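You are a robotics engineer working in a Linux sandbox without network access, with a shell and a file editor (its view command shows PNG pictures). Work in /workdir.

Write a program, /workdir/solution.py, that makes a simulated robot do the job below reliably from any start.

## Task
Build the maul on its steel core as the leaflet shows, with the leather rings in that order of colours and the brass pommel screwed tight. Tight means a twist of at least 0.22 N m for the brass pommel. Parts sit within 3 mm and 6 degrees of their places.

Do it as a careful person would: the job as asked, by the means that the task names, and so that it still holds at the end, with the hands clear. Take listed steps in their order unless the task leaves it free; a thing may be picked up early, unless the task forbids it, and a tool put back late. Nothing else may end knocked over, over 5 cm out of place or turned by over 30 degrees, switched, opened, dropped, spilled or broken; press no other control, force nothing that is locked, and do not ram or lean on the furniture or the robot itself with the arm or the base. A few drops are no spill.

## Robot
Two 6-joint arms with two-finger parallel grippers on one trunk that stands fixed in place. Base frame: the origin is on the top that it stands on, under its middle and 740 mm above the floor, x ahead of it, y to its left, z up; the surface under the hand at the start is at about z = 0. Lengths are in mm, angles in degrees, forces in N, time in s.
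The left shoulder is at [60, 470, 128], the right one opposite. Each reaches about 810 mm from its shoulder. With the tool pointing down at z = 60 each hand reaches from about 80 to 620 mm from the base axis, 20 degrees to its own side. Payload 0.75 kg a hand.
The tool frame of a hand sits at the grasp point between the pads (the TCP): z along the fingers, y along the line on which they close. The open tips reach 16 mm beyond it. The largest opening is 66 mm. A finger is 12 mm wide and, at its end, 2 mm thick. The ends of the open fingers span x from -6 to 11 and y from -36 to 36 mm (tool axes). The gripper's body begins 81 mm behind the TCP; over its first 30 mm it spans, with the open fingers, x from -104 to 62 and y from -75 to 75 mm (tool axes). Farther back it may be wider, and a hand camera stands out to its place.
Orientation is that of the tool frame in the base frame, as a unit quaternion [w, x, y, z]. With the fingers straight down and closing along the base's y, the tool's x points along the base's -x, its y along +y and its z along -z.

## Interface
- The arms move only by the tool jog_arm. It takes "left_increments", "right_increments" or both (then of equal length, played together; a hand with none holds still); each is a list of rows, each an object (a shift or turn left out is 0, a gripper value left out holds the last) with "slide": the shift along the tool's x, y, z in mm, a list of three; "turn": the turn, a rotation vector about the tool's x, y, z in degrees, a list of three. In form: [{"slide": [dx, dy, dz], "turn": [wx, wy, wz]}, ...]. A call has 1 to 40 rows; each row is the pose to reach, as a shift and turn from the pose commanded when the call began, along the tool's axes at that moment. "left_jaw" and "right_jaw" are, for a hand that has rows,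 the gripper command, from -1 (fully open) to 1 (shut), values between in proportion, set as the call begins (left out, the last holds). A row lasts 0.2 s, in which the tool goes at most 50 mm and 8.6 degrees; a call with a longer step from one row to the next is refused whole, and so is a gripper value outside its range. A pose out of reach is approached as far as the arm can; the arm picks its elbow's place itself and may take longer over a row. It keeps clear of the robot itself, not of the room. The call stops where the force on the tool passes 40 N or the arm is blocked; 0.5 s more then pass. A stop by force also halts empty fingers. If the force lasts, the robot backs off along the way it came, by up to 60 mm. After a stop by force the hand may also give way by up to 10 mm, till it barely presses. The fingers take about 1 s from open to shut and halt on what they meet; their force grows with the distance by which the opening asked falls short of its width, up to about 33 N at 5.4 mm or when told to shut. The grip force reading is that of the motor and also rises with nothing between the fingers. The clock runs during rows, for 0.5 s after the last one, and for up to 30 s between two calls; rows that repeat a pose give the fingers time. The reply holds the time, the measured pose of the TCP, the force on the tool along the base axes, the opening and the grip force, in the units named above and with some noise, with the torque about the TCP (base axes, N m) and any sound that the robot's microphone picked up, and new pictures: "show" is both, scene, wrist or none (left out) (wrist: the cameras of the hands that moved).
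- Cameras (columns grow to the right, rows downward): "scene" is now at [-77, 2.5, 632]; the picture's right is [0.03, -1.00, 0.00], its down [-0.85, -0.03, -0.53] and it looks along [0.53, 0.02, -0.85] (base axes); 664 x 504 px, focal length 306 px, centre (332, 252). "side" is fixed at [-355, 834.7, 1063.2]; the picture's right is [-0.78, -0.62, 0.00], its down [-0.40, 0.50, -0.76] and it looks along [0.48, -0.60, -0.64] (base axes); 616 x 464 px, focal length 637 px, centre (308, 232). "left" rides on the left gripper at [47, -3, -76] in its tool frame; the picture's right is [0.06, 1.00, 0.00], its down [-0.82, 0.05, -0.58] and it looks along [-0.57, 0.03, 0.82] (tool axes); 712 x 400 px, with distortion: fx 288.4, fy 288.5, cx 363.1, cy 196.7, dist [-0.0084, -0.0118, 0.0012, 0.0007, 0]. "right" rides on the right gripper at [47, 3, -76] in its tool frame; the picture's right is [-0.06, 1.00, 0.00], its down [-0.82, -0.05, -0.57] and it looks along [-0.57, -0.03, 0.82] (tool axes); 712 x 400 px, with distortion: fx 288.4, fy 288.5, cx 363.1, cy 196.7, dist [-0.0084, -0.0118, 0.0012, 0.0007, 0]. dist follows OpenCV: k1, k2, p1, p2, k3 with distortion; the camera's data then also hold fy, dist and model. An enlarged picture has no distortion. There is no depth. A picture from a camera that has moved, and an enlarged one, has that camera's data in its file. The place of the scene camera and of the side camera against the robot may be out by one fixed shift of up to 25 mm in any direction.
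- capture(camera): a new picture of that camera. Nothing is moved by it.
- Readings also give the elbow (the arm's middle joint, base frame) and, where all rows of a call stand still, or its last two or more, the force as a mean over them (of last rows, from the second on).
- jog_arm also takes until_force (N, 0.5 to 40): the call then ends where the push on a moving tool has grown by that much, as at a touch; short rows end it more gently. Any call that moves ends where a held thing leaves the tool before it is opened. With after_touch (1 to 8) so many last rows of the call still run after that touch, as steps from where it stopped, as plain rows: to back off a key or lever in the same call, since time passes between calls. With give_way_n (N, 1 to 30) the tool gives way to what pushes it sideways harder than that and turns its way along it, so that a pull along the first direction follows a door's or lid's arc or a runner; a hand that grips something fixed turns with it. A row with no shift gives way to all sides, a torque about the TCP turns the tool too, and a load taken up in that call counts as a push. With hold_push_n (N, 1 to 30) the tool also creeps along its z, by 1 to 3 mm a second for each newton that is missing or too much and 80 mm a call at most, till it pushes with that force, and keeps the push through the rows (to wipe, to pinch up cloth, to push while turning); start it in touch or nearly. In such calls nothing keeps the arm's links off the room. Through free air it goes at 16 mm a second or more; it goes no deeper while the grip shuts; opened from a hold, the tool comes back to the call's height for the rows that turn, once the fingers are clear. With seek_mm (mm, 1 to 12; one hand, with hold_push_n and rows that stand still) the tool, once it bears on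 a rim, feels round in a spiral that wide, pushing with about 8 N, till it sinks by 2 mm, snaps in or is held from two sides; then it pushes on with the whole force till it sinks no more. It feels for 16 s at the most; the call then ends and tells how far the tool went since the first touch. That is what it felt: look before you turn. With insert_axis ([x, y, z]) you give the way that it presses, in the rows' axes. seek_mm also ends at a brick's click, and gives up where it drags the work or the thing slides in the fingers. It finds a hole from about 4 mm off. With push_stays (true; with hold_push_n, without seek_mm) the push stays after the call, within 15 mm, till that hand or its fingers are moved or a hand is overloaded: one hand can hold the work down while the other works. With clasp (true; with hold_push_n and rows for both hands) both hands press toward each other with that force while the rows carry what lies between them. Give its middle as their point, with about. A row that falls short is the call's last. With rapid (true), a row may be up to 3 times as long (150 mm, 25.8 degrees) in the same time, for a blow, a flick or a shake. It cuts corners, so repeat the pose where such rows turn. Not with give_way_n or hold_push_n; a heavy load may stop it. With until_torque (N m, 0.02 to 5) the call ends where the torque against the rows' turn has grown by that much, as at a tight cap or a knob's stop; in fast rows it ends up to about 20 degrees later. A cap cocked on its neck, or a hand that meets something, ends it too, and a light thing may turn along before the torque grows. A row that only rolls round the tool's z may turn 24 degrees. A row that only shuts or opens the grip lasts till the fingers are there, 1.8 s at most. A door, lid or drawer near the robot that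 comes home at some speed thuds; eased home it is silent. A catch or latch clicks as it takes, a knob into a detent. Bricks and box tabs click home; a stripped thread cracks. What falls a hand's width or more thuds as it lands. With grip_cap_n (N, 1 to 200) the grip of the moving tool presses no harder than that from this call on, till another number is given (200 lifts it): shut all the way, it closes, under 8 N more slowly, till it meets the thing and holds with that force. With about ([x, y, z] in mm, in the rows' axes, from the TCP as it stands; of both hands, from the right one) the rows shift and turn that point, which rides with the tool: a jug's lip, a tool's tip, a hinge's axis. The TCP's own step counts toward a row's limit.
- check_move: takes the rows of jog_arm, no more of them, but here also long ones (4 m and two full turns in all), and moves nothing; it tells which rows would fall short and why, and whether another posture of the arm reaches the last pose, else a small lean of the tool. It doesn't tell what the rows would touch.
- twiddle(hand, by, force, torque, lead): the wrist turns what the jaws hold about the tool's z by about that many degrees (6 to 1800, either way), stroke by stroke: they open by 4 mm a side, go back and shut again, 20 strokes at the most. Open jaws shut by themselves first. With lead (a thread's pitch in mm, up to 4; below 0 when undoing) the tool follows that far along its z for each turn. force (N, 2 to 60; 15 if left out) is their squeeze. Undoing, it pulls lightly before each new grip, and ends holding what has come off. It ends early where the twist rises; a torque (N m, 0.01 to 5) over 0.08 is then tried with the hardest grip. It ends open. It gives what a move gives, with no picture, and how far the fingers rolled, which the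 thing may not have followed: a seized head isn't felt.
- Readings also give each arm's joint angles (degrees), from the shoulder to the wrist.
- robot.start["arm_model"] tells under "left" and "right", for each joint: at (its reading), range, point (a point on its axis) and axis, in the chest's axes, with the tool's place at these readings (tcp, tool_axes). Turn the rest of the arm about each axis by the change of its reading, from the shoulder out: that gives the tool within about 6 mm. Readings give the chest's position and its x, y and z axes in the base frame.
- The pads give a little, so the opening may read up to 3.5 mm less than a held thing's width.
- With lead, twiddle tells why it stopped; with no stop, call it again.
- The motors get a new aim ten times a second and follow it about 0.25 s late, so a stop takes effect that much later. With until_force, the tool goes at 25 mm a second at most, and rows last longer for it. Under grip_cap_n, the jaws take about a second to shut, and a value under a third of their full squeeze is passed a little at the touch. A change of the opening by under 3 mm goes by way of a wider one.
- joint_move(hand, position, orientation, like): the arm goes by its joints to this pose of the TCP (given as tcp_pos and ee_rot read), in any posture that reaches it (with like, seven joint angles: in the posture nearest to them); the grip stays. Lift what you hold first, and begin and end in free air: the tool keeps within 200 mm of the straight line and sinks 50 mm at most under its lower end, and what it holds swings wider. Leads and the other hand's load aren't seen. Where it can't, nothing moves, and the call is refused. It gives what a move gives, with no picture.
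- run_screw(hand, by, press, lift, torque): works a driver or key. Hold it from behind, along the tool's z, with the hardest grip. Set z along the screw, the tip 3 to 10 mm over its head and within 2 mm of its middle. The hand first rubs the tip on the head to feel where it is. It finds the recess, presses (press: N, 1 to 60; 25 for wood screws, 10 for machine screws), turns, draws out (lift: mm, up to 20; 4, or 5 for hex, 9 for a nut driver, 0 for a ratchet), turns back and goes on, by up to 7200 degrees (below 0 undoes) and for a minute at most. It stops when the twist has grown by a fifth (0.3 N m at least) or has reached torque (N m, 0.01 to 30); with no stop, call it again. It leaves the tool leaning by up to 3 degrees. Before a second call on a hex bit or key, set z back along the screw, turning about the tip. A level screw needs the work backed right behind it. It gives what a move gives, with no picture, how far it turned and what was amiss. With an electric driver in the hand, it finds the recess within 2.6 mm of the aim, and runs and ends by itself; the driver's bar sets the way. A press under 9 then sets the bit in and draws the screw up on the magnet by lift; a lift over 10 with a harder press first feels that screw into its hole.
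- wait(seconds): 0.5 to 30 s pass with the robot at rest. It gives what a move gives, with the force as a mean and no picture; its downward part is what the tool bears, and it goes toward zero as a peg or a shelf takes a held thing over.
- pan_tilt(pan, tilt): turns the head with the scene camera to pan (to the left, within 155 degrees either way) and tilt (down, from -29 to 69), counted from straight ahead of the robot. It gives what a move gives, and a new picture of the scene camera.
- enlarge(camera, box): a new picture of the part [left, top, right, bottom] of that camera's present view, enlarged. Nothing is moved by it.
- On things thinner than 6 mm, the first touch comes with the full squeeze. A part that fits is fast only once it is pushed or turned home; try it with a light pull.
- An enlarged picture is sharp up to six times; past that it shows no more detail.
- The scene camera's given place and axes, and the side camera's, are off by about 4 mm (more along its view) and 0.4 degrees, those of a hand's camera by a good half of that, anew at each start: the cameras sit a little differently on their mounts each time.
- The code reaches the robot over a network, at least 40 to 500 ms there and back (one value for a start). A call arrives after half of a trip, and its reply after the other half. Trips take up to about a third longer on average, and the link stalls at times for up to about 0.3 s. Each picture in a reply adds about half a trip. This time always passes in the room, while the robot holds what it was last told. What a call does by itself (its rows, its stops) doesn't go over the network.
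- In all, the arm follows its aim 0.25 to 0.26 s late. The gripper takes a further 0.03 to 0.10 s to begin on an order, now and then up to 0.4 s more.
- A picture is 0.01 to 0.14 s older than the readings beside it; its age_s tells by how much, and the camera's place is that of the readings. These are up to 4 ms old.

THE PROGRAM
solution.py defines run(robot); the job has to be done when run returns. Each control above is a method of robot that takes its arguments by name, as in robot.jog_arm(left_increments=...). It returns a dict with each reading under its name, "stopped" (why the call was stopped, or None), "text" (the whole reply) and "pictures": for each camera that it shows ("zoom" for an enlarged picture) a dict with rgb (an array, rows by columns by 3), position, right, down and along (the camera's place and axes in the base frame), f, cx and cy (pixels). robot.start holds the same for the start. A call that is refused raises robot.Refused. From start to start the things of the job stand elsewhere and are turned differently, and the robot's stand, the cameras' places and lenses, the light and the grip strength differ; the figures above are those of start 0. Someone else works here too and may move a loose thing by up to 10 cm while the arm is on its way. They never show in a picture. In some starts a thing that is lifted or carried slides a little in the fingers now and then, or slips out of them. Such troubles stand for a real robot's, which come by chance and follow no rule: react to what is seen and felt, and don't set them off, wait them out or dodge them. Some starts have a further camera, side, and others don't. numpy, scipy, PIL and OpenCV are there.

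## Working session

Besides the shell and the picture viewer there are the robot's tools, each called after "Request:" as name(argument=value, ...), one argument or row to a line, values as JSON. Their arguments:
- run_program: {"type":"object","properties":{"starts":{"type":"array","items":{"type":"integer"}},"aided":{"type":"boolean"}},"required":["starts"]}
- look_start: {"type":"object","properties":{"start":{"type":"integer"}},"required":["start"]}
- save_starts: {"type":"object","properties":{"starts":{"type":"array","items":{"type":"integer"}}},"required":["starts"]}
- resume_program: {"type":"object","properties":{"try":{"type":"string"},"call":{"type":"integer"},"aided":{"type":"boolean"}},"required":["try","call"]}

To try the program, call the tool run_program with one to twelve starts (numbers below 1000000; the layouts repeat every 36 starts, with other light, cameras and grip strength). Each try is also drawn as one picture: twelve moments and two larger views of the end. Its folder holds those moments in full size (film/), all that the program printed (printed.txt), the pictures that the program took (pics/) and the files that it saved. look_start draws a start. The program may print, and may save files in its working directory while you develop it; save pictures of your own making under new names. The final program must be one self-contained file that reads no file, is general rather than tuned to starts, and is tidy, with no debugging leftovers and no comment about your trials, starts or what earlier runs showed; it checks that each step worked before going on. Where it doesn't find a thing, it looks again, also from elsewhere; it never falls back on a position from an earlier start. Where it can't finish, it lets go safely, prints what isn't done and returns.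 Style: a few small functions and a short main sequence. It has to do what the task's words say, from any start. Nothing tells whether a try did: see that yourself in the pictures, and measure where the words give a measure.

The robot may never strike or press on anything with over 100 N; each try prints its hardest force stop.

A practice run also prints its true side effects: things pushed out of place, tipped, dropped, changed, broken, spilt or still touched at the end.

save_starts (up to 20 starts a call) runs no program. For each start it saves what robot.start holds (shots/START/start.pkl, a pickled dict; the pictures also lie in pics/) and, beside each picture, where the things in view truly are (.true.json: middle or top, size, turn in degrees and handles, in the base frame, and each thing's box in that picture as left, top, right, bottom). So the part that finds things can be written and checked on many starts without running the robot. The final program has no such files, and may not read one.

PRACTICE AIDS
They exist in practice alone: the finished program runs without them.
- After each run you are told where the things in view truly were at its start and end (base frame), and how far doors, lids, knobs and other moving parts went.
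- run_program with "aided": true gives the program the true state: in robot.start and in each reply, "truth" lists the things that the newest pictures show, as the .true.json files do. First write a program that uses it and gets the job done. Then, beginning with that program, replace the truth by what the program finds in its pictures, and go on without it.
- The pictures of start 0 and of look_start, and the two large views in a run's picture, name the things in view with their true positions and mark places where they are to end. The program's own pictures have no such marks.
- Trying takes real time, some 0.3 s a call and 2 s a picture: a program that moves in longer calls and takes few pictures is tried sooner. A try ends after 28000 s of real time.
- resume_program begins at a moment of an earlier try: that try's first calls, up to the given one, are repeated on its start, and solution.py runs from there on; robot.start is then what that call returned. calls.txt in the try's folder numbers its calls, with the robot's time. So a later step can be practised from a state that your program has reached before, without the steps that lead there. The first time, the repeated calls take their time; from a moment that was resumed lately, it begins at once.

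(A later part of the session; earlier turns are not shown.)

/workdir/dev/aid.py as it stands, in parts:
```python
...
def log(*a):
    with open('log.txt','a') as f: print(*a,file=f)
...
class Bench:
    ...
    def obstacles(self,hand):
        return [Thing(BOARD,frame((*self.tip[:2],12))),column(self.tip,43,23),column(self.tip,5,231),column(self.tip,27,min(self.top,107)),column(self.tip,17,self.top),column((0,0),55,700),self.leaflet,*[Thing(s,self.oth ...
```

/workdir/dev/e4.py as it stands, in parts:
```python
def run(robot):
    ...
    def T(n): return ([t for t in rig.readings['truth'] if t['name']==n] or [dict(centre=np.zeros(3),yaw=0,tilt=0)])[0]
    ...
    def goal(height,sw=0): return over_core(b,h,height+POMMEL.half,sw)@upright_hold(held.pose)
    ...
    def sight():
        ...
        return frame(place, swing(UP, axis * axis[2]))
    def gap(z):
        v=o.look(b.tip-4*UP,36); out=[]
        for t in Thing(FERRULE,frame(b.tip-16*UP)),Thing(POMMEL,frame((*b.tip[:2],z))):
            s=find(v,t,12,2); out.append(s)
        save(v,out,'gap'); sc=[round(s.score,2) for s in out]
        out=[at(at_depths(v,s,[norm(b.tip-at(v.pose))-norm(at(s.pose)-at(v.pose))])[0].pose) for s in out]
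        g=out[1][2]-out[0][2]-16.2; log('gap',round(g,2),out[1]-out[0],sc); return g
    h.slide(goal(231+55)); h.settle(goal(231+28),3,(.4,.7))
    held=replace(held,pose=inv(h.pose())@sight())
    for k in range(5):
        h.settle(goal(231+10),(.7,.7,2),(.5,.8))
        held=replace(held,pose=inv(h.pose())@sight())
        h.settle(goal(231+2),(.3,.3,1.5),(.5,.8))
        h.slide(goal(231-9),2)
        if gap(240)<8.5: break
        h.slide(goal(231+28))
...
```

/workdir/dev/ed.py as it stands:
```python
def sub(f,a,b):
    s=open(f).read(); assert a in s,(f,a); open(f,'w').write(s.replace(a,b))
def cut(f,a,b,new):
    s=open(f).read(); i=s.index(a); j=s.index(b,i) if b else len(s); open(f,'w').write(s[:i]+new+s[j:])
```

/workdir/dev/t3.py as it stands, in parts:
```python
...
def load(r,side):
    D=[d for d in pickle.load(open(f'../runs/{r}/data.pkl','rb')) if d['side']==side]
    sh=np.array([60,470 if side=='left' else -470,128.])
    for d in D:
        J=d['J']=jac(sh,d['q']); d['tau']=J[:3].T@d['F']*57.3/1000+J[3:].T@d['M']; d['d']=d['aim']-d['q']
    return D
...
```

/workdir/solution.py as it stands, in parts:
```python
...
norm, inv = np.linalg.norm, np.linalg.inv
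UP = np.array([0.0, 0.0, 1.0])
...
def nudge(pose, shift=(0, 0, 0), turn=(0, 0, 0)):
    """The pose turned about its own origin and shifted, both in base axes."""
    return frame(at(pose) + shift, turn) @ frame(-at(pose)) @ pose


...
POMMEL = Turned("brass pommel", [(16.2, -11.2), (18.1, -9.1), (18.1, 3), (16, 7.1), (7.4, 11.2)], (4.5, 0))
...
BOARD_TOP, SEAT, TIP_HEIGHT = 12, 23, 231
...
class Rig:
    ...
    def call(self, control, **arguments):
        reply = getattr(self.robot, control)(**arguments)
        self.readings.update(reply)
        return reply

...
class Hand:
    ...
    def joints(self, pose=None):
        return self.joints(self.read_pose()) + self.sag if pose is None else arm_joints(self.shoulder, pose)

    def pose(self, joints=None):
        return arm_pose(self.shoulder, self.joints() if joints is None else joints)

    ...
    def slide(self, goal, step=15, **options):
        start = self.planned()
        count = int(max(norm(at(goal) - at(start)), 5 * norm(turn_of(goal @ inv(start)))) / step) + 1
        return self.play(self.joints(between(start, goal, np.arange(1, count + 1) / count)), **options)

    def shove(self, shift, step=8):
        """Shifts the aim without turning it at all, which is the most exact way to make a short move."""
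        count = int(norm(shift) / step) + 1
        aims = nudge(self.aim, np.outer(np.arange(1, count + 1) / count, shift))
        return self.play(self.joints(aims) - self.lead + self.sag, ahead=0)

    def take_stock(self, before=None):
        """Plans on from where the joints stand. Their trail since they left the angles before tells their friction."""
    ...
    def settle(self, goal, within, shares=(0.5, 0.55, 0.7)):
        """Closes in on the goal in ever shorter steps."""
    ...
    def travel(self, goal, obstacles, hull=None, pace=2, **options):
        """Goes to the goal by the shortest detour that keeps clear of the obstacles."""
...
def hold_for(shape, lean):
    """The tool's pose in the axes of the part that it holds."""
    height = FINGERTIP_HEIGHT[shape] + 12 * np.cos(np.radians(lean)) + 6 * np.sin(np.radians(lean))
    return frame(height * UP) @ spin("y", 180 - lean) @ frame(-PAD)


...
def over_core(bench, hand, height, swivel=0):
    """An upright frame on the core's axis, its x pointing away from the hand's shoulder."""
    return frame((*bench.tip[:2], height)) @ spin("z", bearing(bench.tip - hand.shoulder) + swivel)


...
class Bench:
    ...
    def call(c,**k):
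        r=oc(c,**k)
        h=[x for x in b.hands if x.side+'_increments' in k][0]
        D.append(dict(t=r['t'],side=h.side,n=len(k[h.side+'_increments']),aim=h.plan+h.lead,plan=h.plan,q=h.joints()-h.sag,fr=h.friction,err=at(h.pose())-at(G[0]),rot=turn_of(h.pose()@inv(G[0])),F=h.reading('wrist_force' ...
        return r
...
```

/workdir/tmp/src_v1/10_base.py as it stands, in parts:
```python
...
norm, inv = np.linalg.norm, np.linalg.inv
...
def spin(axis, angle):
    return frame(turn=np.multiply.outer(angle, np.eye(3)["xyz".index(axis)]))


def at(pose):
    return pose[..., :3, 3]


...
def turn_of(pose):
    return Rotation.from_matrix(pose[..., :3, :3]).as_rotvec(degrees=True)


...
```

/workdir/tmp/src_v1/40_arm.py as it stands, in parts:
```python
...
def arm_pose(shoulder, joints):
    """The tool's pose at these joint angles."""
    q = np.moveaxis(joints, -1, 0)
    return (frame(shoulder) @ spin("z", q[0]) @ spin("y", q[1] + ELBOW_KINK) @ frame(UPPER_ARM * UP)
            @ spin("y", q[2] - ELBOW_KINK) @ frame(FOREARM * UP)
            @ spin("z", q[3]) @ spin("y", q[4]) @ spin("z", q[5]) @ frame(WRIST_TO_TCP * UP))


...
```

```bash
cd /workdir/dev && python3 - <<'EOF'
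__name__='x'
exec(open('t3.py').read())
D=load('022_start3','right'); sh=np.array([60,-470,128.])
for i in range(25,75):
    d=D[i]; A=arm_pose(sh,d['aim']); A0=arm_pose(sh,D[i-1]['aim']); R=spin('z',d['q'][0])[:3,:3]
    if d['tag'] not in('away',): print(d['tag'][:5],d['n'],'%.1f'%(d['t']-D[i-1]['t']),'daim',((at(A)-at(A0))@R).round(1),(turn_of(A@inv(A0))@R).round(1),'err',(d['err']@R).round(1),'dq',d['q']-D[i-1]['q'],'d',d['d'])
EOF
```

```text
in12 5 1.6 daim [ 0.  0. -8.] [-0. -0. -0.] err [-0.1 -0.3 -0.3] dq [ 0.01 -0.02  1.98 -0.11 -1.76  0.22] d [-0.03 -1.74  0.41 -0.35 -0.75  0.55]
trave 7 2.5 daim [ 84.2 112.8  80.5] [1.  1.4 0.4] err [1.5 0.4 0.7] dq [ 16.15  15.79 -41.01 -10.24  26.03  16.96] d [-0.08  0.17  0.29  0.17 -0.62  0.36]
hover 2 1.0 daim [-5.1 -0.9  0.6] [ 0.4 -1.5 -0.1] err [3.9 1.3 9.5] dq [ 0.04  0.13  2.86  0.04 -2.1   0.62] d [-0.36 -2.64  2.12  0.36 -1.95  0.32]
hover 1 0.9 daim [-2.7 -0.9 -6.6] [-0. -0. -0.] err [0.  0.2 3.1] dq [-0.14 -1.54  3.74 -0.05 -2.29  0.38] d [-0.34 -2.24  1.46  0.37 -1.59  0.12]
hover 1 0.8 daim [-0.  -0.2 -3.1] [-0. -0.  0.] err [-0.6  0.5  0.5] dq [ 0.02 -0.4   1.17 -0.02 -0.87  0.13] d [-0.39 -2.02  1.17  0.36 -1.42  0.06]
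near0 2 1.1 daim [  0.2   0.4 -12.3] [ 0.3 -1.4  0.2] err [ 0.1 -0.8 11.9] dq [-0.16 -1.36  5.04  0.08 -4.87  0.32] d [-0.34 -2.19  1.41  0.38 -1.63  0.35]
near0 1 0.8 daim [-0.   0.5 -6.6] [-0. -0.  0.] err [-0.3 -0.8  5.9] dq [-0.04 -0.35  1.72  0.03 -1.48  0.36] d [-0.24 -2.06  1.28  0.19 -1.5   0.29]
near0 1 0.8 daim [ 0.2  0.5 -4.2] [-0. -0.  0.] err [-0.4 -0.8  0.8] dq [ 0.   -0.09  1.1  -0.1  -0.91  0.21] d [-0.18 -2.04  1.08  0.16 -1.4   0.31]
near0 1 0.9 daim [ 0.4  0.8 -0.8] [-0. -0.  0.] err [-0.7 -0.9  0.3] dq [-0.02 -0.08  0.22  0.02 -0.14  0.07] d [-0.06 -1.89  0.9   0.06 -1.35  0.38]
near0 1 0.8 daim [ 0.7  0.9 -0.3] [ 0. -0.  0.] err [-0.8 -0.   0.7] dq [ 0.14 -0.1   0.11 -0.17 -0.12  0.05] d [-0.08 -1.63  0.59  0.14 -1.18  0.47]
near0 1 0.9 daim [ 0.8  0.  -0.7] [-0. -0.  0.] err [-0.9  1.1  0.7] dq [ 0.15 -0.02  0.05 -0.14 -0.01  0.27] d [-0.23 -1.44  0.44  0.27 -1.23  0.21]
in4 3 1.2 daim [-0. -0. -4.] [-0. -0.  0.] err [0.2 1.5 2.8] dq [ 0.03 -0.01  0.5  -0.02 -0.79  0.13] d [-0.25 -1.52  0.85  0.21 -1.25  0.23]
in12 5 1.6 daim [-0. -0. -8.] [-0. -0.  0.] err [0.2 1.6 1.5] dq [ 0.03 -0.01  1.73 -0.21 -1.51  0.32] d [-0.28 -1.65  0.87  0.25 -1.32  0.21]
trave 8 2.6 daim [157.3  61.9  73. ] [0.5 1.5 0.2] err [-0.6  0.8  0.6] dq [ 11.25  31.99 -58.07  -6.05  27.58   9.52] d [-0.07  0.45 -0.33 -0.09 -0.54  0.51]
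hover 2 1.0 daim [-5.7 -2.9 -0.8] [ 0.4 -1.4 -0.3] err [2.3 2.9 8.7] dq [-0.26 -0.36  3.91  0.03 -2.96  0.55] d [-0.22 -2.1   1.1   0.03 -1.33  0.6 ]
hover 1 0.8 daim [-1.6 -2.1 -6.1] [-0. -0.  0.] err [1.2 1.3 2.2] dq [-0.21 -0.77  2.52  0.04 -1.84  0.2 ] d [-0.27 -2.16  1.06  0.05 -1.17  0.4 ]
near1 3 1.3 daim [  5.9  -2.5 -34.1] [-0.4  3.9  2.7] err [-1.   2.7 16.6] dq [-0.88  0.33  1.21  1.79 -0.33 -3.58] d [-0.26  0.12  0.91  0.21 -1.09  0.1 ]
near1 2 1.0 daim [-0.2 -1.5 -6.4] [-0.1 -0.   0.1] err [-0.9  1.2  8.5] dq [-0.2   0.02  1.4   0.1  -1.02 -0.09] d [-0.24 -0.22  1.26  0.14 -1.53  0.09]
near1 1 0.8 daim [ 0.6 -0.8 -5.9] [-0. -0.  0.] err [0.2 1.  0.6] dq [-0.05  0.05  1.41  0.03 -1.37 -0.06] d [-0.29 -0.31  1.06  0.11 -1.33  0.19]
near1 1 0.9 daim [-0.2 -1.  -0.6] [-0. -0.  0.] err [-0.3 -0.3 -3.2] dq [-0.15 -0.09  0.79  0.02 -0.51 -0.02] d [-0.27 -0.29  0.47  0.16 -0.98  0.09]
near1 1 0.8 daim [0.3 0.3 3.2] [-0. -0.  0.] err [-0.9 -0.6 -3.6] dq [-0.01  0.1  -0.19 -0.05  0.4   0.09] d [-0.23 -0.2  -0.25  0.23 -0.66 -0.06]
near1 1 0.9 daim [0.9 0.6 3.6] [-0. -0.  0.] err [-1.1 -0.5  5. ] dq [ 0.03 -0.06 -1.42 -0.02  1.08 -0.07] d [-0.19  0.21 -0.08  0.26 -0.84 -0.03]
in4 3 1.2 daim [-0.  0. -4.] [-0. -0.  0.] err [ 0.1 -0.8  9.7] dq [-0.04  0.08 -0.17  0.03 -0.22 -0.05] d [-0.15 -0.01  1.09  0.18 -1.47  0.13]
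in12 5 1.6 daim [-0. -0. -8.] [-0. -0.  0.] err [ 0.6 -0.5  7. ] dq [-0.   -0.02  1.99  0.   -1.68  0.09] d [-0.15 -0.24  1.01  0.07 -1.46  0.26]
trave 6 2.1 daim [114.6  -2.8  78.4] [-0.1  1.8 -0. ] err [-0.2 -0.9 -0.9] dq [ -0.33  24.5  -50.8    2.93  26.3   -5.54] d [-0.18  0.64 -0.64  0.57 -0.39 -0.32]
hover 2 1.0 daim [-5.8  0.6  1.3] [ 0.5 -1.7 -0.1] err [2.7 1.5 9.1] dq [ 0.05 -0.07  3.09  0.48 -2.62 -0.07] d [-0.31 -2.28  1.4   0.31 -1.52  0.43]
hover 1 0.8 daim [-1.9 -1.1 -6.3] [-0. -0.  0.] err [0.5 1.7 3.6] dq [-0.01 -1.03  2.74  0.01 -1.82  0.09] d [-0.43 -2.15  1.3   0.29 -1.45  0.46]
hover 1 0.9 daim [-0.5 -1.7 -3.6] [-0. -0.  0.] err [-0.1  0.2 -0.3] dq [-0.16 -0.34  1.3  -0.03 -0.95  0.04] d [-0.49 -2.14  1.2   0.41 -1.4   0.32]
near0 2 1.0 daim [ -0.4   2.4 -12. ] [-0.4 -1.1  0. ] err [ 0.1 -1.5 11.9] dq [ 0.06 -1.56  5.24 -0.76 -4.69  1.24] d [-0.1  -2.05  1.03  0.13 -1.32  0.23]
near0 1 0.8 daim [-0.1  0.8 -6.5] [-0. -0.  0.] err [ 0.  -1.3  5.2] dq [ 0.04 -0.31  1.81 -0.17 -1.61  0.26] d [-0.03 -1.97  0.83  0.1  -1.05  0.34]
near0 1 0.9 daim [-0.   0.9 -3.6] [-0. -0.  0.] err [-0.3 -0.9  2.4] dq [ 0.06 -0.22  0.92 -0.15 -0.79  0.29] d [ 0.02 -1.86  0.76  0.1  -0.98  0.32]
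near0 1 0.8 daim [ 0.3  0.9 -2.4] [-0. -0.  0.] err [-0.3  0.9 -0.5] dq [ 0.23  0.06  0.41 -0.21 -0.26  0.41] d [-0.1  -1.9   0.79  0.17 -1.14  0.12]
near0 1 0.9 daim [ 0.3 -0.9  0.5] [-0. -0.  0.] err [-0.4  1.1 -0.3] dq [-0.   -0.02 -0.01  0.07  0.01 -0.12] d [-0.21 -1.79  0.57  0.2  -1.04  0.09]
near0 1 0.8 daim [ 0.4 -1.1  0.3] [-0. -0.  0.] err [-0.5  1.  -0.1] dq [-0.   -0.09  0.13 -0.01 -0.15  0.02] d [-0.35 -1.61  0.24  0.33 -0.81 -0.12]
in4 3 1.3 daim [-0.  0. -4.] [-0. -0.  0.] err [-0.3  1.2  2.7] dq [ 0.   -0.06  0.36  0.01 -0.4  -0.02] d [-0.35 -1.65  0.79  0.23 -1.21  0.05]
in12 5 1.6 daim [ 0.  0. -8.] [-0. -0.  0.] err [-0.5  0.5 -0.5] dq [-0.1  -0.08  2.19 -0.09 -1.91  0.07] d [-0.24 -1.72  0.36  0.14 -0.89  0.29]
trave 7 2.2 daim [138.7 102.5  41.8] [1.  1.6 0.5] err [-0.4  1.3 -0.5] dq [ 17.12  26.8  -46.92 -10.53  21.72  17.47] d [-0.08  0.39 -0.14 -0.13 -0.73  0.27]
hover 2 1.0 daim [-6.5 -3.6 -0. ] [ 0.  -1.4 -0.2] err [2.2 3.  7.5] dq [-0.15 -0.41  4.03 -0.43 -3.01  0.56] d [-0.34 -2.33  1.43  0.21 -1.6   0.18]
hover 1 0.9 daim [-1.5 -2.1 -5.3] [-0. -0. -0.] err [-0.1  1.1  1.8] dq [-0.19 -1.04  2.82 -0.11 -1.87  0.13] d [-0.42 -2.04  0.82  0.41 -1.2   0.03]
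near1 2 1.0 daim [ -0.3  -2.  -13.8] [1.3 0.7 0.2] err [ 0.1  1.2 13.9] dq [-0.75 -0.35  2.82  1.44 -1.77 -0.06] d [-0.42 -1.93  0.66  0.64 -1.2  -0.38]
near1 1 0.8 daim [-0.  -0.7 -7.6] [-0. -0. -0.] err [-0.  -0.1  6.7] dq [-0.2  -0.29  1.83  0.1  -1.54 -0.09] d [-0.31 -1.98  0.84  0.49 -1.33 -0.14]
near1 1 0.9 daim [ 0.   0.1 -4.7] [-0. -0.  0.] err [ 0.3 -0.2  2.1] dq [-0.02 -0.08  1.01  0.01 -0.93 -0.02] d [-0.27 -2.07  1.    0.4  -1.38  0.04]
near1 1 0.9 daim [-0.3  0.2 -2.1] [ 0. -0. -0.] err [-0.1  0.  -0.1] dq [ 0.04 -0.24  0.84 -0.13 -0.69  0.15] d [-0.3  -1.98  0.78  0.48 -1.15 -0.02]
in4 3 1.3 daim [-0.  0. -4.] [-0. -0. -0.] err [-0.2  0.3 -0.2] dq [ 0.   -0.21  1.15  0.   -1.04 -0.  ] d [-0.3  -1.89  0.59  0.41 -0.94  0.11]
in12 5 1.8 daim [ 0. -0. -8.] [ 0. -0. -0.] err [-0.9  0.6 -0.7] dq [-0.01 -0.4   2.28 -0.01 -1.98  0.21] d [-0.28 -1.7   0.15  0.29 -0.59  0.15]
```

```bash
cd /workdir && python3 - <<'EOF'
exec(open('/workdir/dev/ed.py').read())
import shutil; shutil.copy('dev/e4.py','dev/e5.py')
cut('dev/e5.py','    h.slide(goal(231+55))',None,'''    rng=np.random.default_rng(3)
    h.slide(goal(231+45)); h.take_stock(); h.settle(goal(231+26),3,(.5,.7))
    held=replace(held,pose=inv(h.pose())@sight())
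    for k,m in enumerate([2.5,2,1.7,1.7,1.4,1.4,1.1,1.1,.8,.8]):
        a=rng.uniform(0,6.28); off=m*np.array([np.cos(a),np.sin(a),0]); log('TRY',k,off)
        h.settle(nudge(goal(231+3),off),(.6,.6,1.5))
        held=replace(held,pose=inv(h.pose())@sight())
        p0=at(h.pose()@held.pose); h.shove(-(p0[2]-242.2+1)*UP,1); log('  at',at(h.pose()@held.pose)-b.tip); h.shove(-10*UP,2)
        g=gap(240); log('RESULT',np.round(p0-b.tip,2).tolist(),round(norm((p0-b.tip)[:2]),2),round(g,1))
        h.slide(goal(231+3)); log('  core',T('maul core')['centre'])
        if T('maul core')['centre'][2]>123: return
        h.slide(goal(231+28)); h.take_stock()
''')
EOF
cat src/*.py dev/aid.py dev/e5.py > solution.py; python3 -c "import solution"
```

```text
(no output)
```

Request:
resume_program(
  try="013_start3",
  call=340,
  aided=true,
)

```text
start 3: the program ran to its end; ended at 627 s after 146 calls; force stops 0; side effects: maul pommel is still touched; picture: runs/023_start3/film.png
truly, at the start (base frame, mm): maul head middle [345.0, 162.0, 47.0], turned 45.0 degrees; brass guard middle [254.0, -188.0, 19.0], turned 121.0 degrees; leather grip ring middle [228.0, -259.0, 9.0], turned -119.0 degrees; leather grip ring middle [492.0, 27.0, 9.0], turned -17.0 degrees; leather grip ring middle [281.0, -29.0, 21.0], turned 68.0 degrees; leather grip ring middle [428.0, 97.0, 21.0], turned -132.0 degrees; leather grip ring middle [507.0, -119.0, 9.0], turned 115.0 degrees; leather grip ring middle [298.0, 89.0, 21.0], turned 147.0 degrees; ferrule middle [283.0, 253.0, 17.0], turned -126.0 degrees; brass pommel middle [215.0, -59.0, 11.0], turned 9.0 degrees; maul core middle [360.0, 5.0, 122.0], turned -90.0 degrees; maul kit board middle [360.0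, 5.0, 12.0], turned -90.0 degrees; leaflet middle [612.0, 288.0, 133.0], turned -92.0 degrees; polishing cloth middle [354.0, 483.0, 15.0], its own corners [[396.0, 429.0, 1.0], [434.0, 554.0, 1.0], [428.0, 555.0, 1.0], [255.0, 512.0, 1.0]], 36% lying open
truly, at the end (base frame, mm): maul head middle [360.0, 5.0, 59.0], turned 55.0 degrees; brass guard middle [360.0, 5.0, 101.0], turned -83.0 degrees; leather grip ring middle [360.0, 5.0, 116.0], turned 107.0 degrees; leather grip ring middle [360.0, 4.0, 133.0], turned -61.0 degrees; leather grip ring middle [360.0, 5.0, 150.0], turned 50.0 degrees; leather grip ring middle [360.0, 5.0, 167.0], turned -149.0 degrees; leather grip ring middle [360.0, 5.0, 184.0], turned 132.0 degrees; leather grip ring middle [360.0, 5.0, 201.0], turned 151.0 degrees; ferrule middle [360.0, 5.0, 215.0], turned 12.0 degrees; brass pommel middle [356.0, 8.0, 276.0], turned 19.0 degrees; maul core middle [360.0, 5.0, 122.0], turned -91.0 degrees; maul kit board middle [360.0, 5.0, 12.0], turned -90.0 degrees; polishing cloth middle [381.0, -499.0, 15.0], its own corners [[456.0, -494.0, 1.0], [381.0, -450.0, 8.0], [242.0, -444.0, 1.0], [408.0, -573.0, 1.0]], 32% lying open; leaflet middle [612.0, 288.0, 133.0], turned -92.0 degrees
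```

```bash
cd /workdir && grep -B4 -A2 RESULT runs/023_start3/log.txt | grep -v -E "^gap|^--" | cut -c1-150
```

```text
    437.6 6 [0.4 0.3 2.3] [ 14.  -22.7   8.4] [0.31, 0.18, 0.04] 35.8 32.3 P [ 3.  2. 11.] 22.0 1 C -90.0 0 -90.0  
  at [ 3.1  3.3 11.1]
    439.4 6 [ 0.1  0.9 12.4] [ 12.5 -19.1  10.8] [0.31, 0.13, 0.01] 35.8 32.6 P [ 3.  3. 11.] 22.0 2 C -90.0 0 -90.0  
RESULT [2.37, 3.95, 15.94] 4.6 8.8
    441.7 2 [-2.5  3.9 12.5] [-10.9  18.5 -13.1] [-0.29, -0.09, -0.02] 35.8 32.3 P [-2.  3. 27.] 23.0 2 C -90.0 0 -90.0  
  core [360.0, 5.0, 122.0]
    458.9 6 [ 1.2 -0.9  5.2] [  7.1 -12.3   6.3] [0.3, 0.12, 0.04] 35.8 32.0 P [ 1.  2. 14.] 23.0 2 C -90.0 0 -90.0  
  at [ 1.2  3.1 13.6]
    460.7 6 [ 1.8 -2.  13.1] [  8.9 -15.9  15. ] [0.32, 0.17, 0.06] 35.8 33.4 P [ 1.  2. 11.] 23.0 1 C -90.0 0 -90.0  
RESULT [0.42, 4.07, 15.24] 4.09 9.6
    462.7 2 [-0.6 -0.3  2.2] [ -4.2   7.2 -10.4] [-0.31, -0.07, 0.0] 35.8 32.6 P [-1. -1. 16.] 22.0 0 C -90.0 0 -90.0  
  core [360.0, 5.0, 122.0]
    478.8 3 [-0.4 -0.2  1.5] [ 12.3 -17.8  13.3] [0.34, 0.23, -0.01] 35.8 32.7 P [-1. -3. 11.] 22.0 1 C -90.0 0 -90.0  
  at [-0.9 -2.4 11.7]
    480.6 6 [ 0.  -0.6 11.3] [  9.  -14.6  15.8] [0.36, 0.18, 0.02] 35.7 32.5 P [ 0. -4. 11.] 21.0 2 C -90.0 0 -90.0  
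RESULT [-1.01, -2.19, 12.89] 2.41 10.4
    482.2 1 [-0.2 -0.6 -2.3] [ -5.    6.5 -10.2] [-0.21, -0.21, 0.01] 35.7 32.3 P [ 0. -2. 12.] 22.0 2 C -90.0 0 -90.0  
  core [360.0, 5.0, 122.0]
    496.3 6 [-0.4 -0.   3.1] [ 14.2 -21.4   7.5] [0.29, 0.23, -0.03] 35.7 32.2 P [-1. -2. 11.] 21.0 2 C -90.0 0 -90.0  
  at [-1.7 -1.5 11.6]
    498.2 6 [-0.4  0.3 12.9] [ 11.3 -18.8  11.3] [0.3, 0.28, -0.03] 35.7 31.9 P [-1. -2. 11.] 21.0 1 C -90.0 0 -90.0  
RESULT [-1.94, -1.08, 15.65] 2.22 10.2
    500.1 2 [-1.5 -0.1 -0.2] [ 11.3 -19.6   5.3] [0.16, 0.1, 0.04] 35.7 32.1 P [-1. -1. 14.] 22.0 0 C -90.0 0 -90.0  
  core [360.0, 5.0, 122.0]
    517.4 4 [ 1.  -0.6  4. ] [  6.5 -10.2   7.2] [0.29, 0.12, 0.0] 35.6 32.6 P [ 1.  1. 12.] 22.0 2 C -90.0 0 -90.0  
  at [ 1.2  1.8 12.2]
    519.2 6 [ 1.3 -0.7 13.1] [  9.6 -14.7  14.3] [0.32, 0.17, 0.02] 35.7 32.9 P [ 1.  1. 11.] 22.0 1 C -90.0 0 -90.0  
RESULT [0.44, 2.67, 13.34] 2.71 9.5
    521.2 2 [ 0.3 -1.2 -2.3] [  6.7 -10.2   2.5] [0.12, 0.21, 0.03] 35.6 31.7 P [ 0. -2. 12.] 21.0 0 C -90.0 0 -90.0  
  core [360.0, 5.0, 122.0]
    538.6 8 [ 1.2 -0.8  8. ] [ 11.7 -17.8   6.8] [0.24, 0.18, -0.02] 35.6 32.1 P [-1.  1. 14.] 21.0 0 C -90.0 0 -90.0  
  at [-0.8  2.1 14.2]
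    540.5 6 [ 1.6 -1.  15.2] [ 11.9 -18.1  11.6] [0.3, 0.15, 0.02] 35.6 32.1 P [-1.  1. 11.] 21.0 1 C -90.0 0 -90.0  
RESULT [-1.61, 2.87, 17.62] 3.29 9.5
    542.7 2 [-0.9  0.3  8.4] [-11.8  17.6 -12.2] [-0.2, -0.28, 0.03] 35.6 32.0 P [-1. -1. 23.] 21.0 1 C -90.0 0 -90.0  
  core [360.0, 5.0, 122.0]
    560.5 9 [ 0.7 -1.6  8.4] [ 11.7 -17.3   7.6] [0.3, 0.15, -0.05] 35.6 31.6 P [-2. -2. 15.] 21.0 1 C -90.0 0 -90.0  
  at [-1.6 -1.4 14.7]
    562.3 6 [ 1.2 -1.9 15.3] [ 11.6 -17.7  11.3] [0.38, 0.19, 0.06] 35.6 31.8 P [-2. -2. 11.] 21.0 2 C -90.0 0 -90.0  
RESULT [-2.22, -0.43, 18.93] 2.26 10.9
    564.7 2 [-1.1  1.1  5.9] [-10.5  18.3 -10.6] [-0.26, -0.03, -0.04] 35.6 32.1 P [-1.  1. 20.] 21.0 0 C -90.0 0 -90.0  
  core [360.0, 5.0, 122.0]
    580.8 5 [-0.1  1.7  3.5] [ 10.3 -16.6   4.5] [0.34, 0.12, 0.04] 35.6 31.5 P [ 0.  3. 13.] 21.0 1 C -90.0 0 -90.0  
  at [ 0.5  2.2 12. ]
    582.7 6 [ 0.4  1.6 11.9] [ 11.1 -17.9   9.7] [0.33, 0.14, 0.01] 35.6 31.8 P [ 1.  3. 11.] 21.0 0 C -90.0 0 -90.0  
RESULT [0.15, 1.5, 14.21] 1.51 9.1
    584.8 2 [-1.3  2.9  3.5] [-2.4  2.6 -8.5] [0.12, -0.07, 0.02] 35.6 32.5 P [-1.  3. 18.] 21.0 1 C -90.0 0 -90.0  
  core [360.0, 5.0, 122.0]
    601.1 5 [ 1.1 -1.2 -0. ] [ 5.6 -7.3  5.2] [0.24, 0.26, -0.02] 35.6 32.4 P [-1. -1.  9.] 21.0 1 C -90.0 0 -90.0  
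  at [-0.4 -1.1  9.4]
    603.0 6 [ 2.4 -2.5  8.3] [  9.  -13.8  16. ] [0.31, 0.2, 0.03] 35.6 32.0 P [ 1. -3.  8.] 20.0 1 C -91.0 1 -90.0  
RESULT [-1.08, -0.58, 14.64] 1.22 6.4
    604.5 1 [ 0.5 -0.  -6.3] [-12.3  20.6 -11.6] [-0.34, -0.07, -0.02] 35.5 31.9 P [0. 0. 8.] 20.0 0 C -91.0 0 -90.0  
  core [360.0, 5.0, 122.0]
    621.8 6 [ 0.1 -0.2  6.6] [ 12.3 -19.9   7.5] [0.34, 0.1, 0.06] 35.4 31.0 P [ 1.  2. 15.] 19.0 0 C -91.0 0 -90.0  
  at [ 0.4  1.4 14.5]
    623.6 6 [ 0.7 -0.4 13.1] [ 12.9 -19.3  10.7] [0.26, 0.16, 0.01] 35.4 31.3 P [ 1.  1. 11.] 19.0 1 C -91.0 0 -90.0  
RESULT [0.1, 1.96, 15.68] 1.96 9.7
    625.7 2 [-2.6  1.1  6.5] [-12.   19.1 -11.7] [-0.3, -0.06, -0.05] 35.4 30.9 P [-3.  1. 21.] 19.0 1 C -91.0 0 -90.0  
  core [360.0, 5.0, 122.0]
```

```bash
cd /workdir && awk '/TRY 5/,/TRY 8/' runs/023_start3/log.txt | grep -v -E "^gap|^--|  tip|core" | cut -c1-120
```

```text
TRY 5 [-1.3  0.6  0. ]
    523.3 2 [ 0.9 -1.   1.6] [  9.4 -15.1   7.1] [0.19, 0.24, -0.05] 35.6 32.0 P [-1.  0. 28.] 21.0 0 C -90.0 0 -90.0  
    524.1 1 [ 0.8 -1.6 -4.5] [ 11.8 -17.5   5.9] [0.18, 0.15, -0.07] 35.6 32.5 P [ 0. -2. 16.] 21.0 0 C -90.0 0 -90.0  
    524.9 1 [ 0.3 -0.8 -3.6] [ 14.2 -22.4   8.3] [0.22, 0.24, -0.02] 35.6 32.4 P [-1. -1. 11.] 21.0 0 C -90.0 0 -90.0  
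    526.0 1 [ 0.1 -0.6 -2.6] [  8.  -14.   -0.6] [-0.24, -0.2, 0.05] 35.6 32.7 P [-1.  0. 11.] 21.0 0 C -90.0 0 -90.0  
    526.8 1 [-0.8  0.8 -1.7] [ 4.8 -9.1 -4. ] [-0.24, -0.22, 0.02] 35.6 32.3 P [-2.  1. 12.] 21.0 1 C -90.0 0 -90.0  
    527.6 1 [-1.   1.5 -0.6] [-0.4 -0.7 -9.8] [-0.25, -0.26, 0.06] 35.6 32.6 P [-2.  2. 13.] 21.0 1 C -90.0 0 -90.0  
over [-1.88, 2.59, 13.67] [ 1.   0.4 -0. ]
    538.6 8 [ 1.2 -0.8  8. ] [ 11.7 -17.8   6.8] [0.24, 0.18, -0.02] 35.6 32.1 P [-1.  1. 14.] 21.0 0 C -90.0 0 -90.0  
  at [-0.8  2.1 14.2]
    540.5 6 [ 1.6 -1.  15.2] [ 11.9 -18.1  11.6] [0.3, 0.15, 0.02] 35.6 32.1 P [-1.  1. 11.] 21.0 1 C -90.0 0 -90.0  
RESULT [-1.61, 2.87, 17.62] 3.29 9.5
    542.7 2 [-0.9  0.3  8.4] [-11.8  17.6 -12.2] [-0.2, -0.28, 0.03] 35.6 32.0 P [-1. -1. 23.] 21.0 1 C -90.0 0 -90.0  
    543.8 2 [-0.7  2.7  7.5] [-12.2  18.3 -12.7] [-0.14, -0.23, 0.03] 35.6 31.8 P [-1.  2. 47.] 21.0 1 C -90.0 0 -90.0  
TRY 6 [-1.1  0.1  0. ]
    545.0 3 [ 1.3 -1.2  3.4] [ 6.9 -9.5  7.9] [0.21, 0.29, -0.04] 35.6 31.5 P [ 0.  0. 34.] 21.0 1 C -90.0 0 -90.0  
    546.0 2 [ 0.8 -0.1 -1.2] [ 12.4 -18.1   8.4] [0.34, 0.08, -0.05] 35.6 32.1 P [ 0. -1. 22.] 21.0 0 C -90.0 0 -90.0  
    546.9 1 [ 0.3 -0.4 -4.8] [ 13.7 -22.1   7. ] [0.31, 0.07, 0.04] 35.6 31.8 P [-1. -1. 11.] 21.0 1 C -90.0 0 -90.0  
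    547.7 1 [-0.2 -0.  -2.7] [ 1.9 -3.2 -8.6] [-0.22, -0.19, 0.0] 35.6 31.7 P [-2. -1. 11.] 21.0 1 C -90.0 0 -90.0  
    548.6 1 [-0.7  0.4  0.1] [ 0.7 -1.1 -9.6] [-0.22, -0.22, -0.01] 35.6 32.3 P [-2.  0. 14.] 21.0 1 C -90.0 0 -90.0  
    549.4 1 [-0.7  0.3  0.9] [-0.6  0.6 -9.4] [-0.26, -0.18, 0.0] 35.6 31.8 P [-2.  0. 15.] 21.0 1 C -90.0 0 -90.0  
over [-2.09, -0.04, 15.07] [-0.3  0.7  0. ]
    560.5 9 [ 0.7 -1.6  8.4] [ 11.7 -17.3   7.6] [0.3, 0.15, -0.05] 35.6 31.6 P [-2. -2. 15.] 21.0 1 C -90.0 0 -90.0  
  at [-1.6 -1.4 14.7]
    562.3 6 [ 1.2 -1.9 15.3] [ 11.6 -17.7  11.3] [0.38, 0.19, 0.06] 35.6 31.8 P [-2. -2. 11.] 21.0 2 C -90.0 0 -90.0  
RESULT [-2.22, -0.43, 18.93] 2.26 10.9
    564.7 2 [-1.1  1.1  5.9] [-10.5  18.3 -10.6] [-0.26, -0.03, -0.04] 35.6 32.1 P [-1.  1. 20.] 21.0 0 C -90.0 0 -90.0 
    565.7 2 [-2.   2.   6.7] [-10.8  19.8 -13.3] [-0.29, -0.11, -0.05] 35.6 32.4 P [-2.  2. 46.] 21.0 0 C -90.0 0 -90.0 
TRY 7 [0.6 0.9 0. ]
    566.9 2 [ 0.6 -1.6  2.5] [  7.  -14.6   7.4] [0.22, 0.16, 0.02] 35.6 32.3 P [ 0.  0. 32.] 21.0 0 C -90.0 0 -90.0  
    567.9 2 [ 0.2 -1.1 -1.3] [ 11.8 -17.8   7.9] [0.25, 0.15, 0.02] 35.6 31.8 P [ 0. -1. 21.] 21.0 0 C -90.0 0 -90.0  
    568.7 1 [ 0.3 -0.9 -4.1] [ 12.2 -22.    8. ] [0.34, 0.08, 0.06] 35.6 31.9 P [ 1.  0. 12.] 21.0 1 C -90.0 0 -90.0  
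    569.6 1 [ 0.1 -0.4 -2. ] [ 12.9 -22.8   6.1] [0.19, -0.03, 0.03] 35.6 32.3 P [ 1.  0. 12.] 21.0 1 C -90.0 0 -90.0  
    570.4 1 [ 0.   0.2 -0.7] [ 12.3 -21.    4.8] [-0.03, -0.12, 0.02] 35.6 32.5 P [ 0.  1. 14.] 21.0 1 C -90.0 0 -90.0  
over [0.65, 0.33, 12.62] [ 1.1  0.2 -0. ]
    580.8 5 [-0.1  1.7  3.5] [ 10.3 -16.6   4.5] [0.34, 0.12, 0.04] 35.6 31.5 P [ 0.  3. 13.] 21.0 1 C -90.0 0 -90.0  
  at [ 0.5  2.2 12. ]
    582.7 6 [ 0.4  1.6 11.9] [ 11.1 -17.9   9.7] [0.33, 0.14, 0.01] 35.6 31.8 P [ 1.  3. 11.] 21.0 0 C -90.0 0 -90.0  
RESULT [0.15, 1.5, 14.21] 1.51 9.1
    584.8 2 [-1.3  2.9  3.5] [-2.4  2.6 -8.5] [0.12, -0.07, 0.02] 35.6 32.5 P [-1.  3. 18.] 21.0 1 C -90.0 0 -90.0  
    585.8 2 [-1.7  4.4  2.8] [-12.1  18.3 -12.4] [-0.18, -0.2, 0.08] 35.6 32.3 P [-2.  5. 43.] 21.0 1 C -90.0 0 -90.0  
TRY 8 [-0.1 -0.8  0. ]
```

```bash
cd /workdir && cat > dev/e6.py <<'EOF'
def run(robot):
    b=Bench(robot); rig=b.rig; h,o=b.hands
    g=nudge(over_core(b,h,TIP_HEIGHT+13),over_core(b,h,0)[:3,1]*110*-h.sign)@hold_for(POMMEL,30); R=spin('z',h.joints(g)[0])[:3,:3]
    def watch(tag,n=5):
        out=[]; t0=rig.readings['t']
        for i in range(n):
            if i: rig.call('wait',seconds=.5 if i<n-1 else 3)
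            out.append(((at(h.pose())-at(h.aim))@R))
        log(tag.ljust(8),*out,np.round(h.joints(h.aim)-h.joints()+h.sag,2).tolist())
    h.sag=np.zeros(6)
    for k in range(2):
        h.travel(nudge(g,45*UP),b.obstacles(h)); watch('travel')
        h.slide(nudge(g,30*UP),8); watch('slide')
        for s in(8,8,4,4,2,2,1,1,1,8): h.shove(-s*UP); watch(f'down{s}')
        for s in(3,3,1,1,-1,-1,-1,-3): h.shove(s*R[:,0]); watch(f'rad{s}')
        for s in(3,3,1,1,-1,-1,-1,-3): h.shove(s*R[:,1]); watch(f'lat{s}')
        for s in(4,4,4,4): h.shove(s*UP); watch(f'up{s}')
        g=nudge(g,-90*R[:,0])
EOF
cat src/*.py dev/aid.py dev/e6.py > solution.py; python3 -c "import solution"
```

```text
(no output)
```

Request:
run_program(
  starts=[3],
  aided=true,
)

```text
start 3: the program ran to its end; ended at 511 s after 320 calls; force stops 0; side effects: none; picture: runs/024_start3/film.png
truly, at the start (base frame, mm): maul head middle [345.0, 162.0, 47.0], turned 45.0 degrees; brass guard middle [254.0, -188.0, 19.0], turned 121.0 degrees; leather grip ring middle [228.0, -259.0, 9.0], turned -119.0 degrees; leather grip ring middle [492.0, 27.0, 9.0], turned -17.0 degrees; leather grip ring middle [281.0, -29.0, 21.0], turned 68.0 degrees; leather grip ring middle [428.0, 97.0, 21.0], turned -132.0 degrees; leather grip ring middle [507.0, -119.0, 9.0], turned 115.0 degrees; leather grip ring middle [298.0, 89.0, 21.0], turned 147.0 degrees; ferrule middle [283.0, 253.0, 17.0], turned -126.0 degrees; brass pommel middle [215.0, -59.0, 11.0], turned 9.0 degrees; maul core middle [360.0, 5.0, 122.0], turned -90.0 degrees; maul kit board middle [360.0, 5.0, 12.0], turned -90.0 degrees; leaflet middle [612.0, 288.0, 133.0], turned -92.0 degrees; polishing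 cloth middle [354.0, 483.0, 15.0], its own corners [[396.0, 429.0, 1.0], [434.0, 554.0, 1.0], [428.0, 555.0, 1.0], [255.0, 512.0, 1.0]], 36% lying open
truly, at the end (base frame, mm): maul head middle [345.0, 162.0, 47.0], turned 45.0 degrees; brass guard middle [254.0, -188.0, 19.0], turned 121.0 degrees; leather grip ring middle [228.0, -259.0, 9.0], turned -119.0 degrees; leather grip ring middle [492.0, 27.0, 9.0], turned -17.0 degrees; leather grip ring middle [281.0, -29.0, 21.0], turned 68.0 degrees; leather grip ring middle [428.0, 97.0, 21.0], turned -132.0 degrees; leather grip ring middle [507.0, -119.0, 9.0], turned 115.0 degrees; leather grip ring middle [298.0, 89.0, 21.0], turned 147.0 degrees; ferrule middle [283.0, 253.0, 17.0], turned -126.0 degrees; brass pommel middle [215.0, -59.0, 11.0], turned 9.0 degrees; maul core middle [360.0, 5.0, 122.0], turned -90.0 degrees; maul kit board middle [360.0, 5.0, 12.0], turned -90.0 degrees
```

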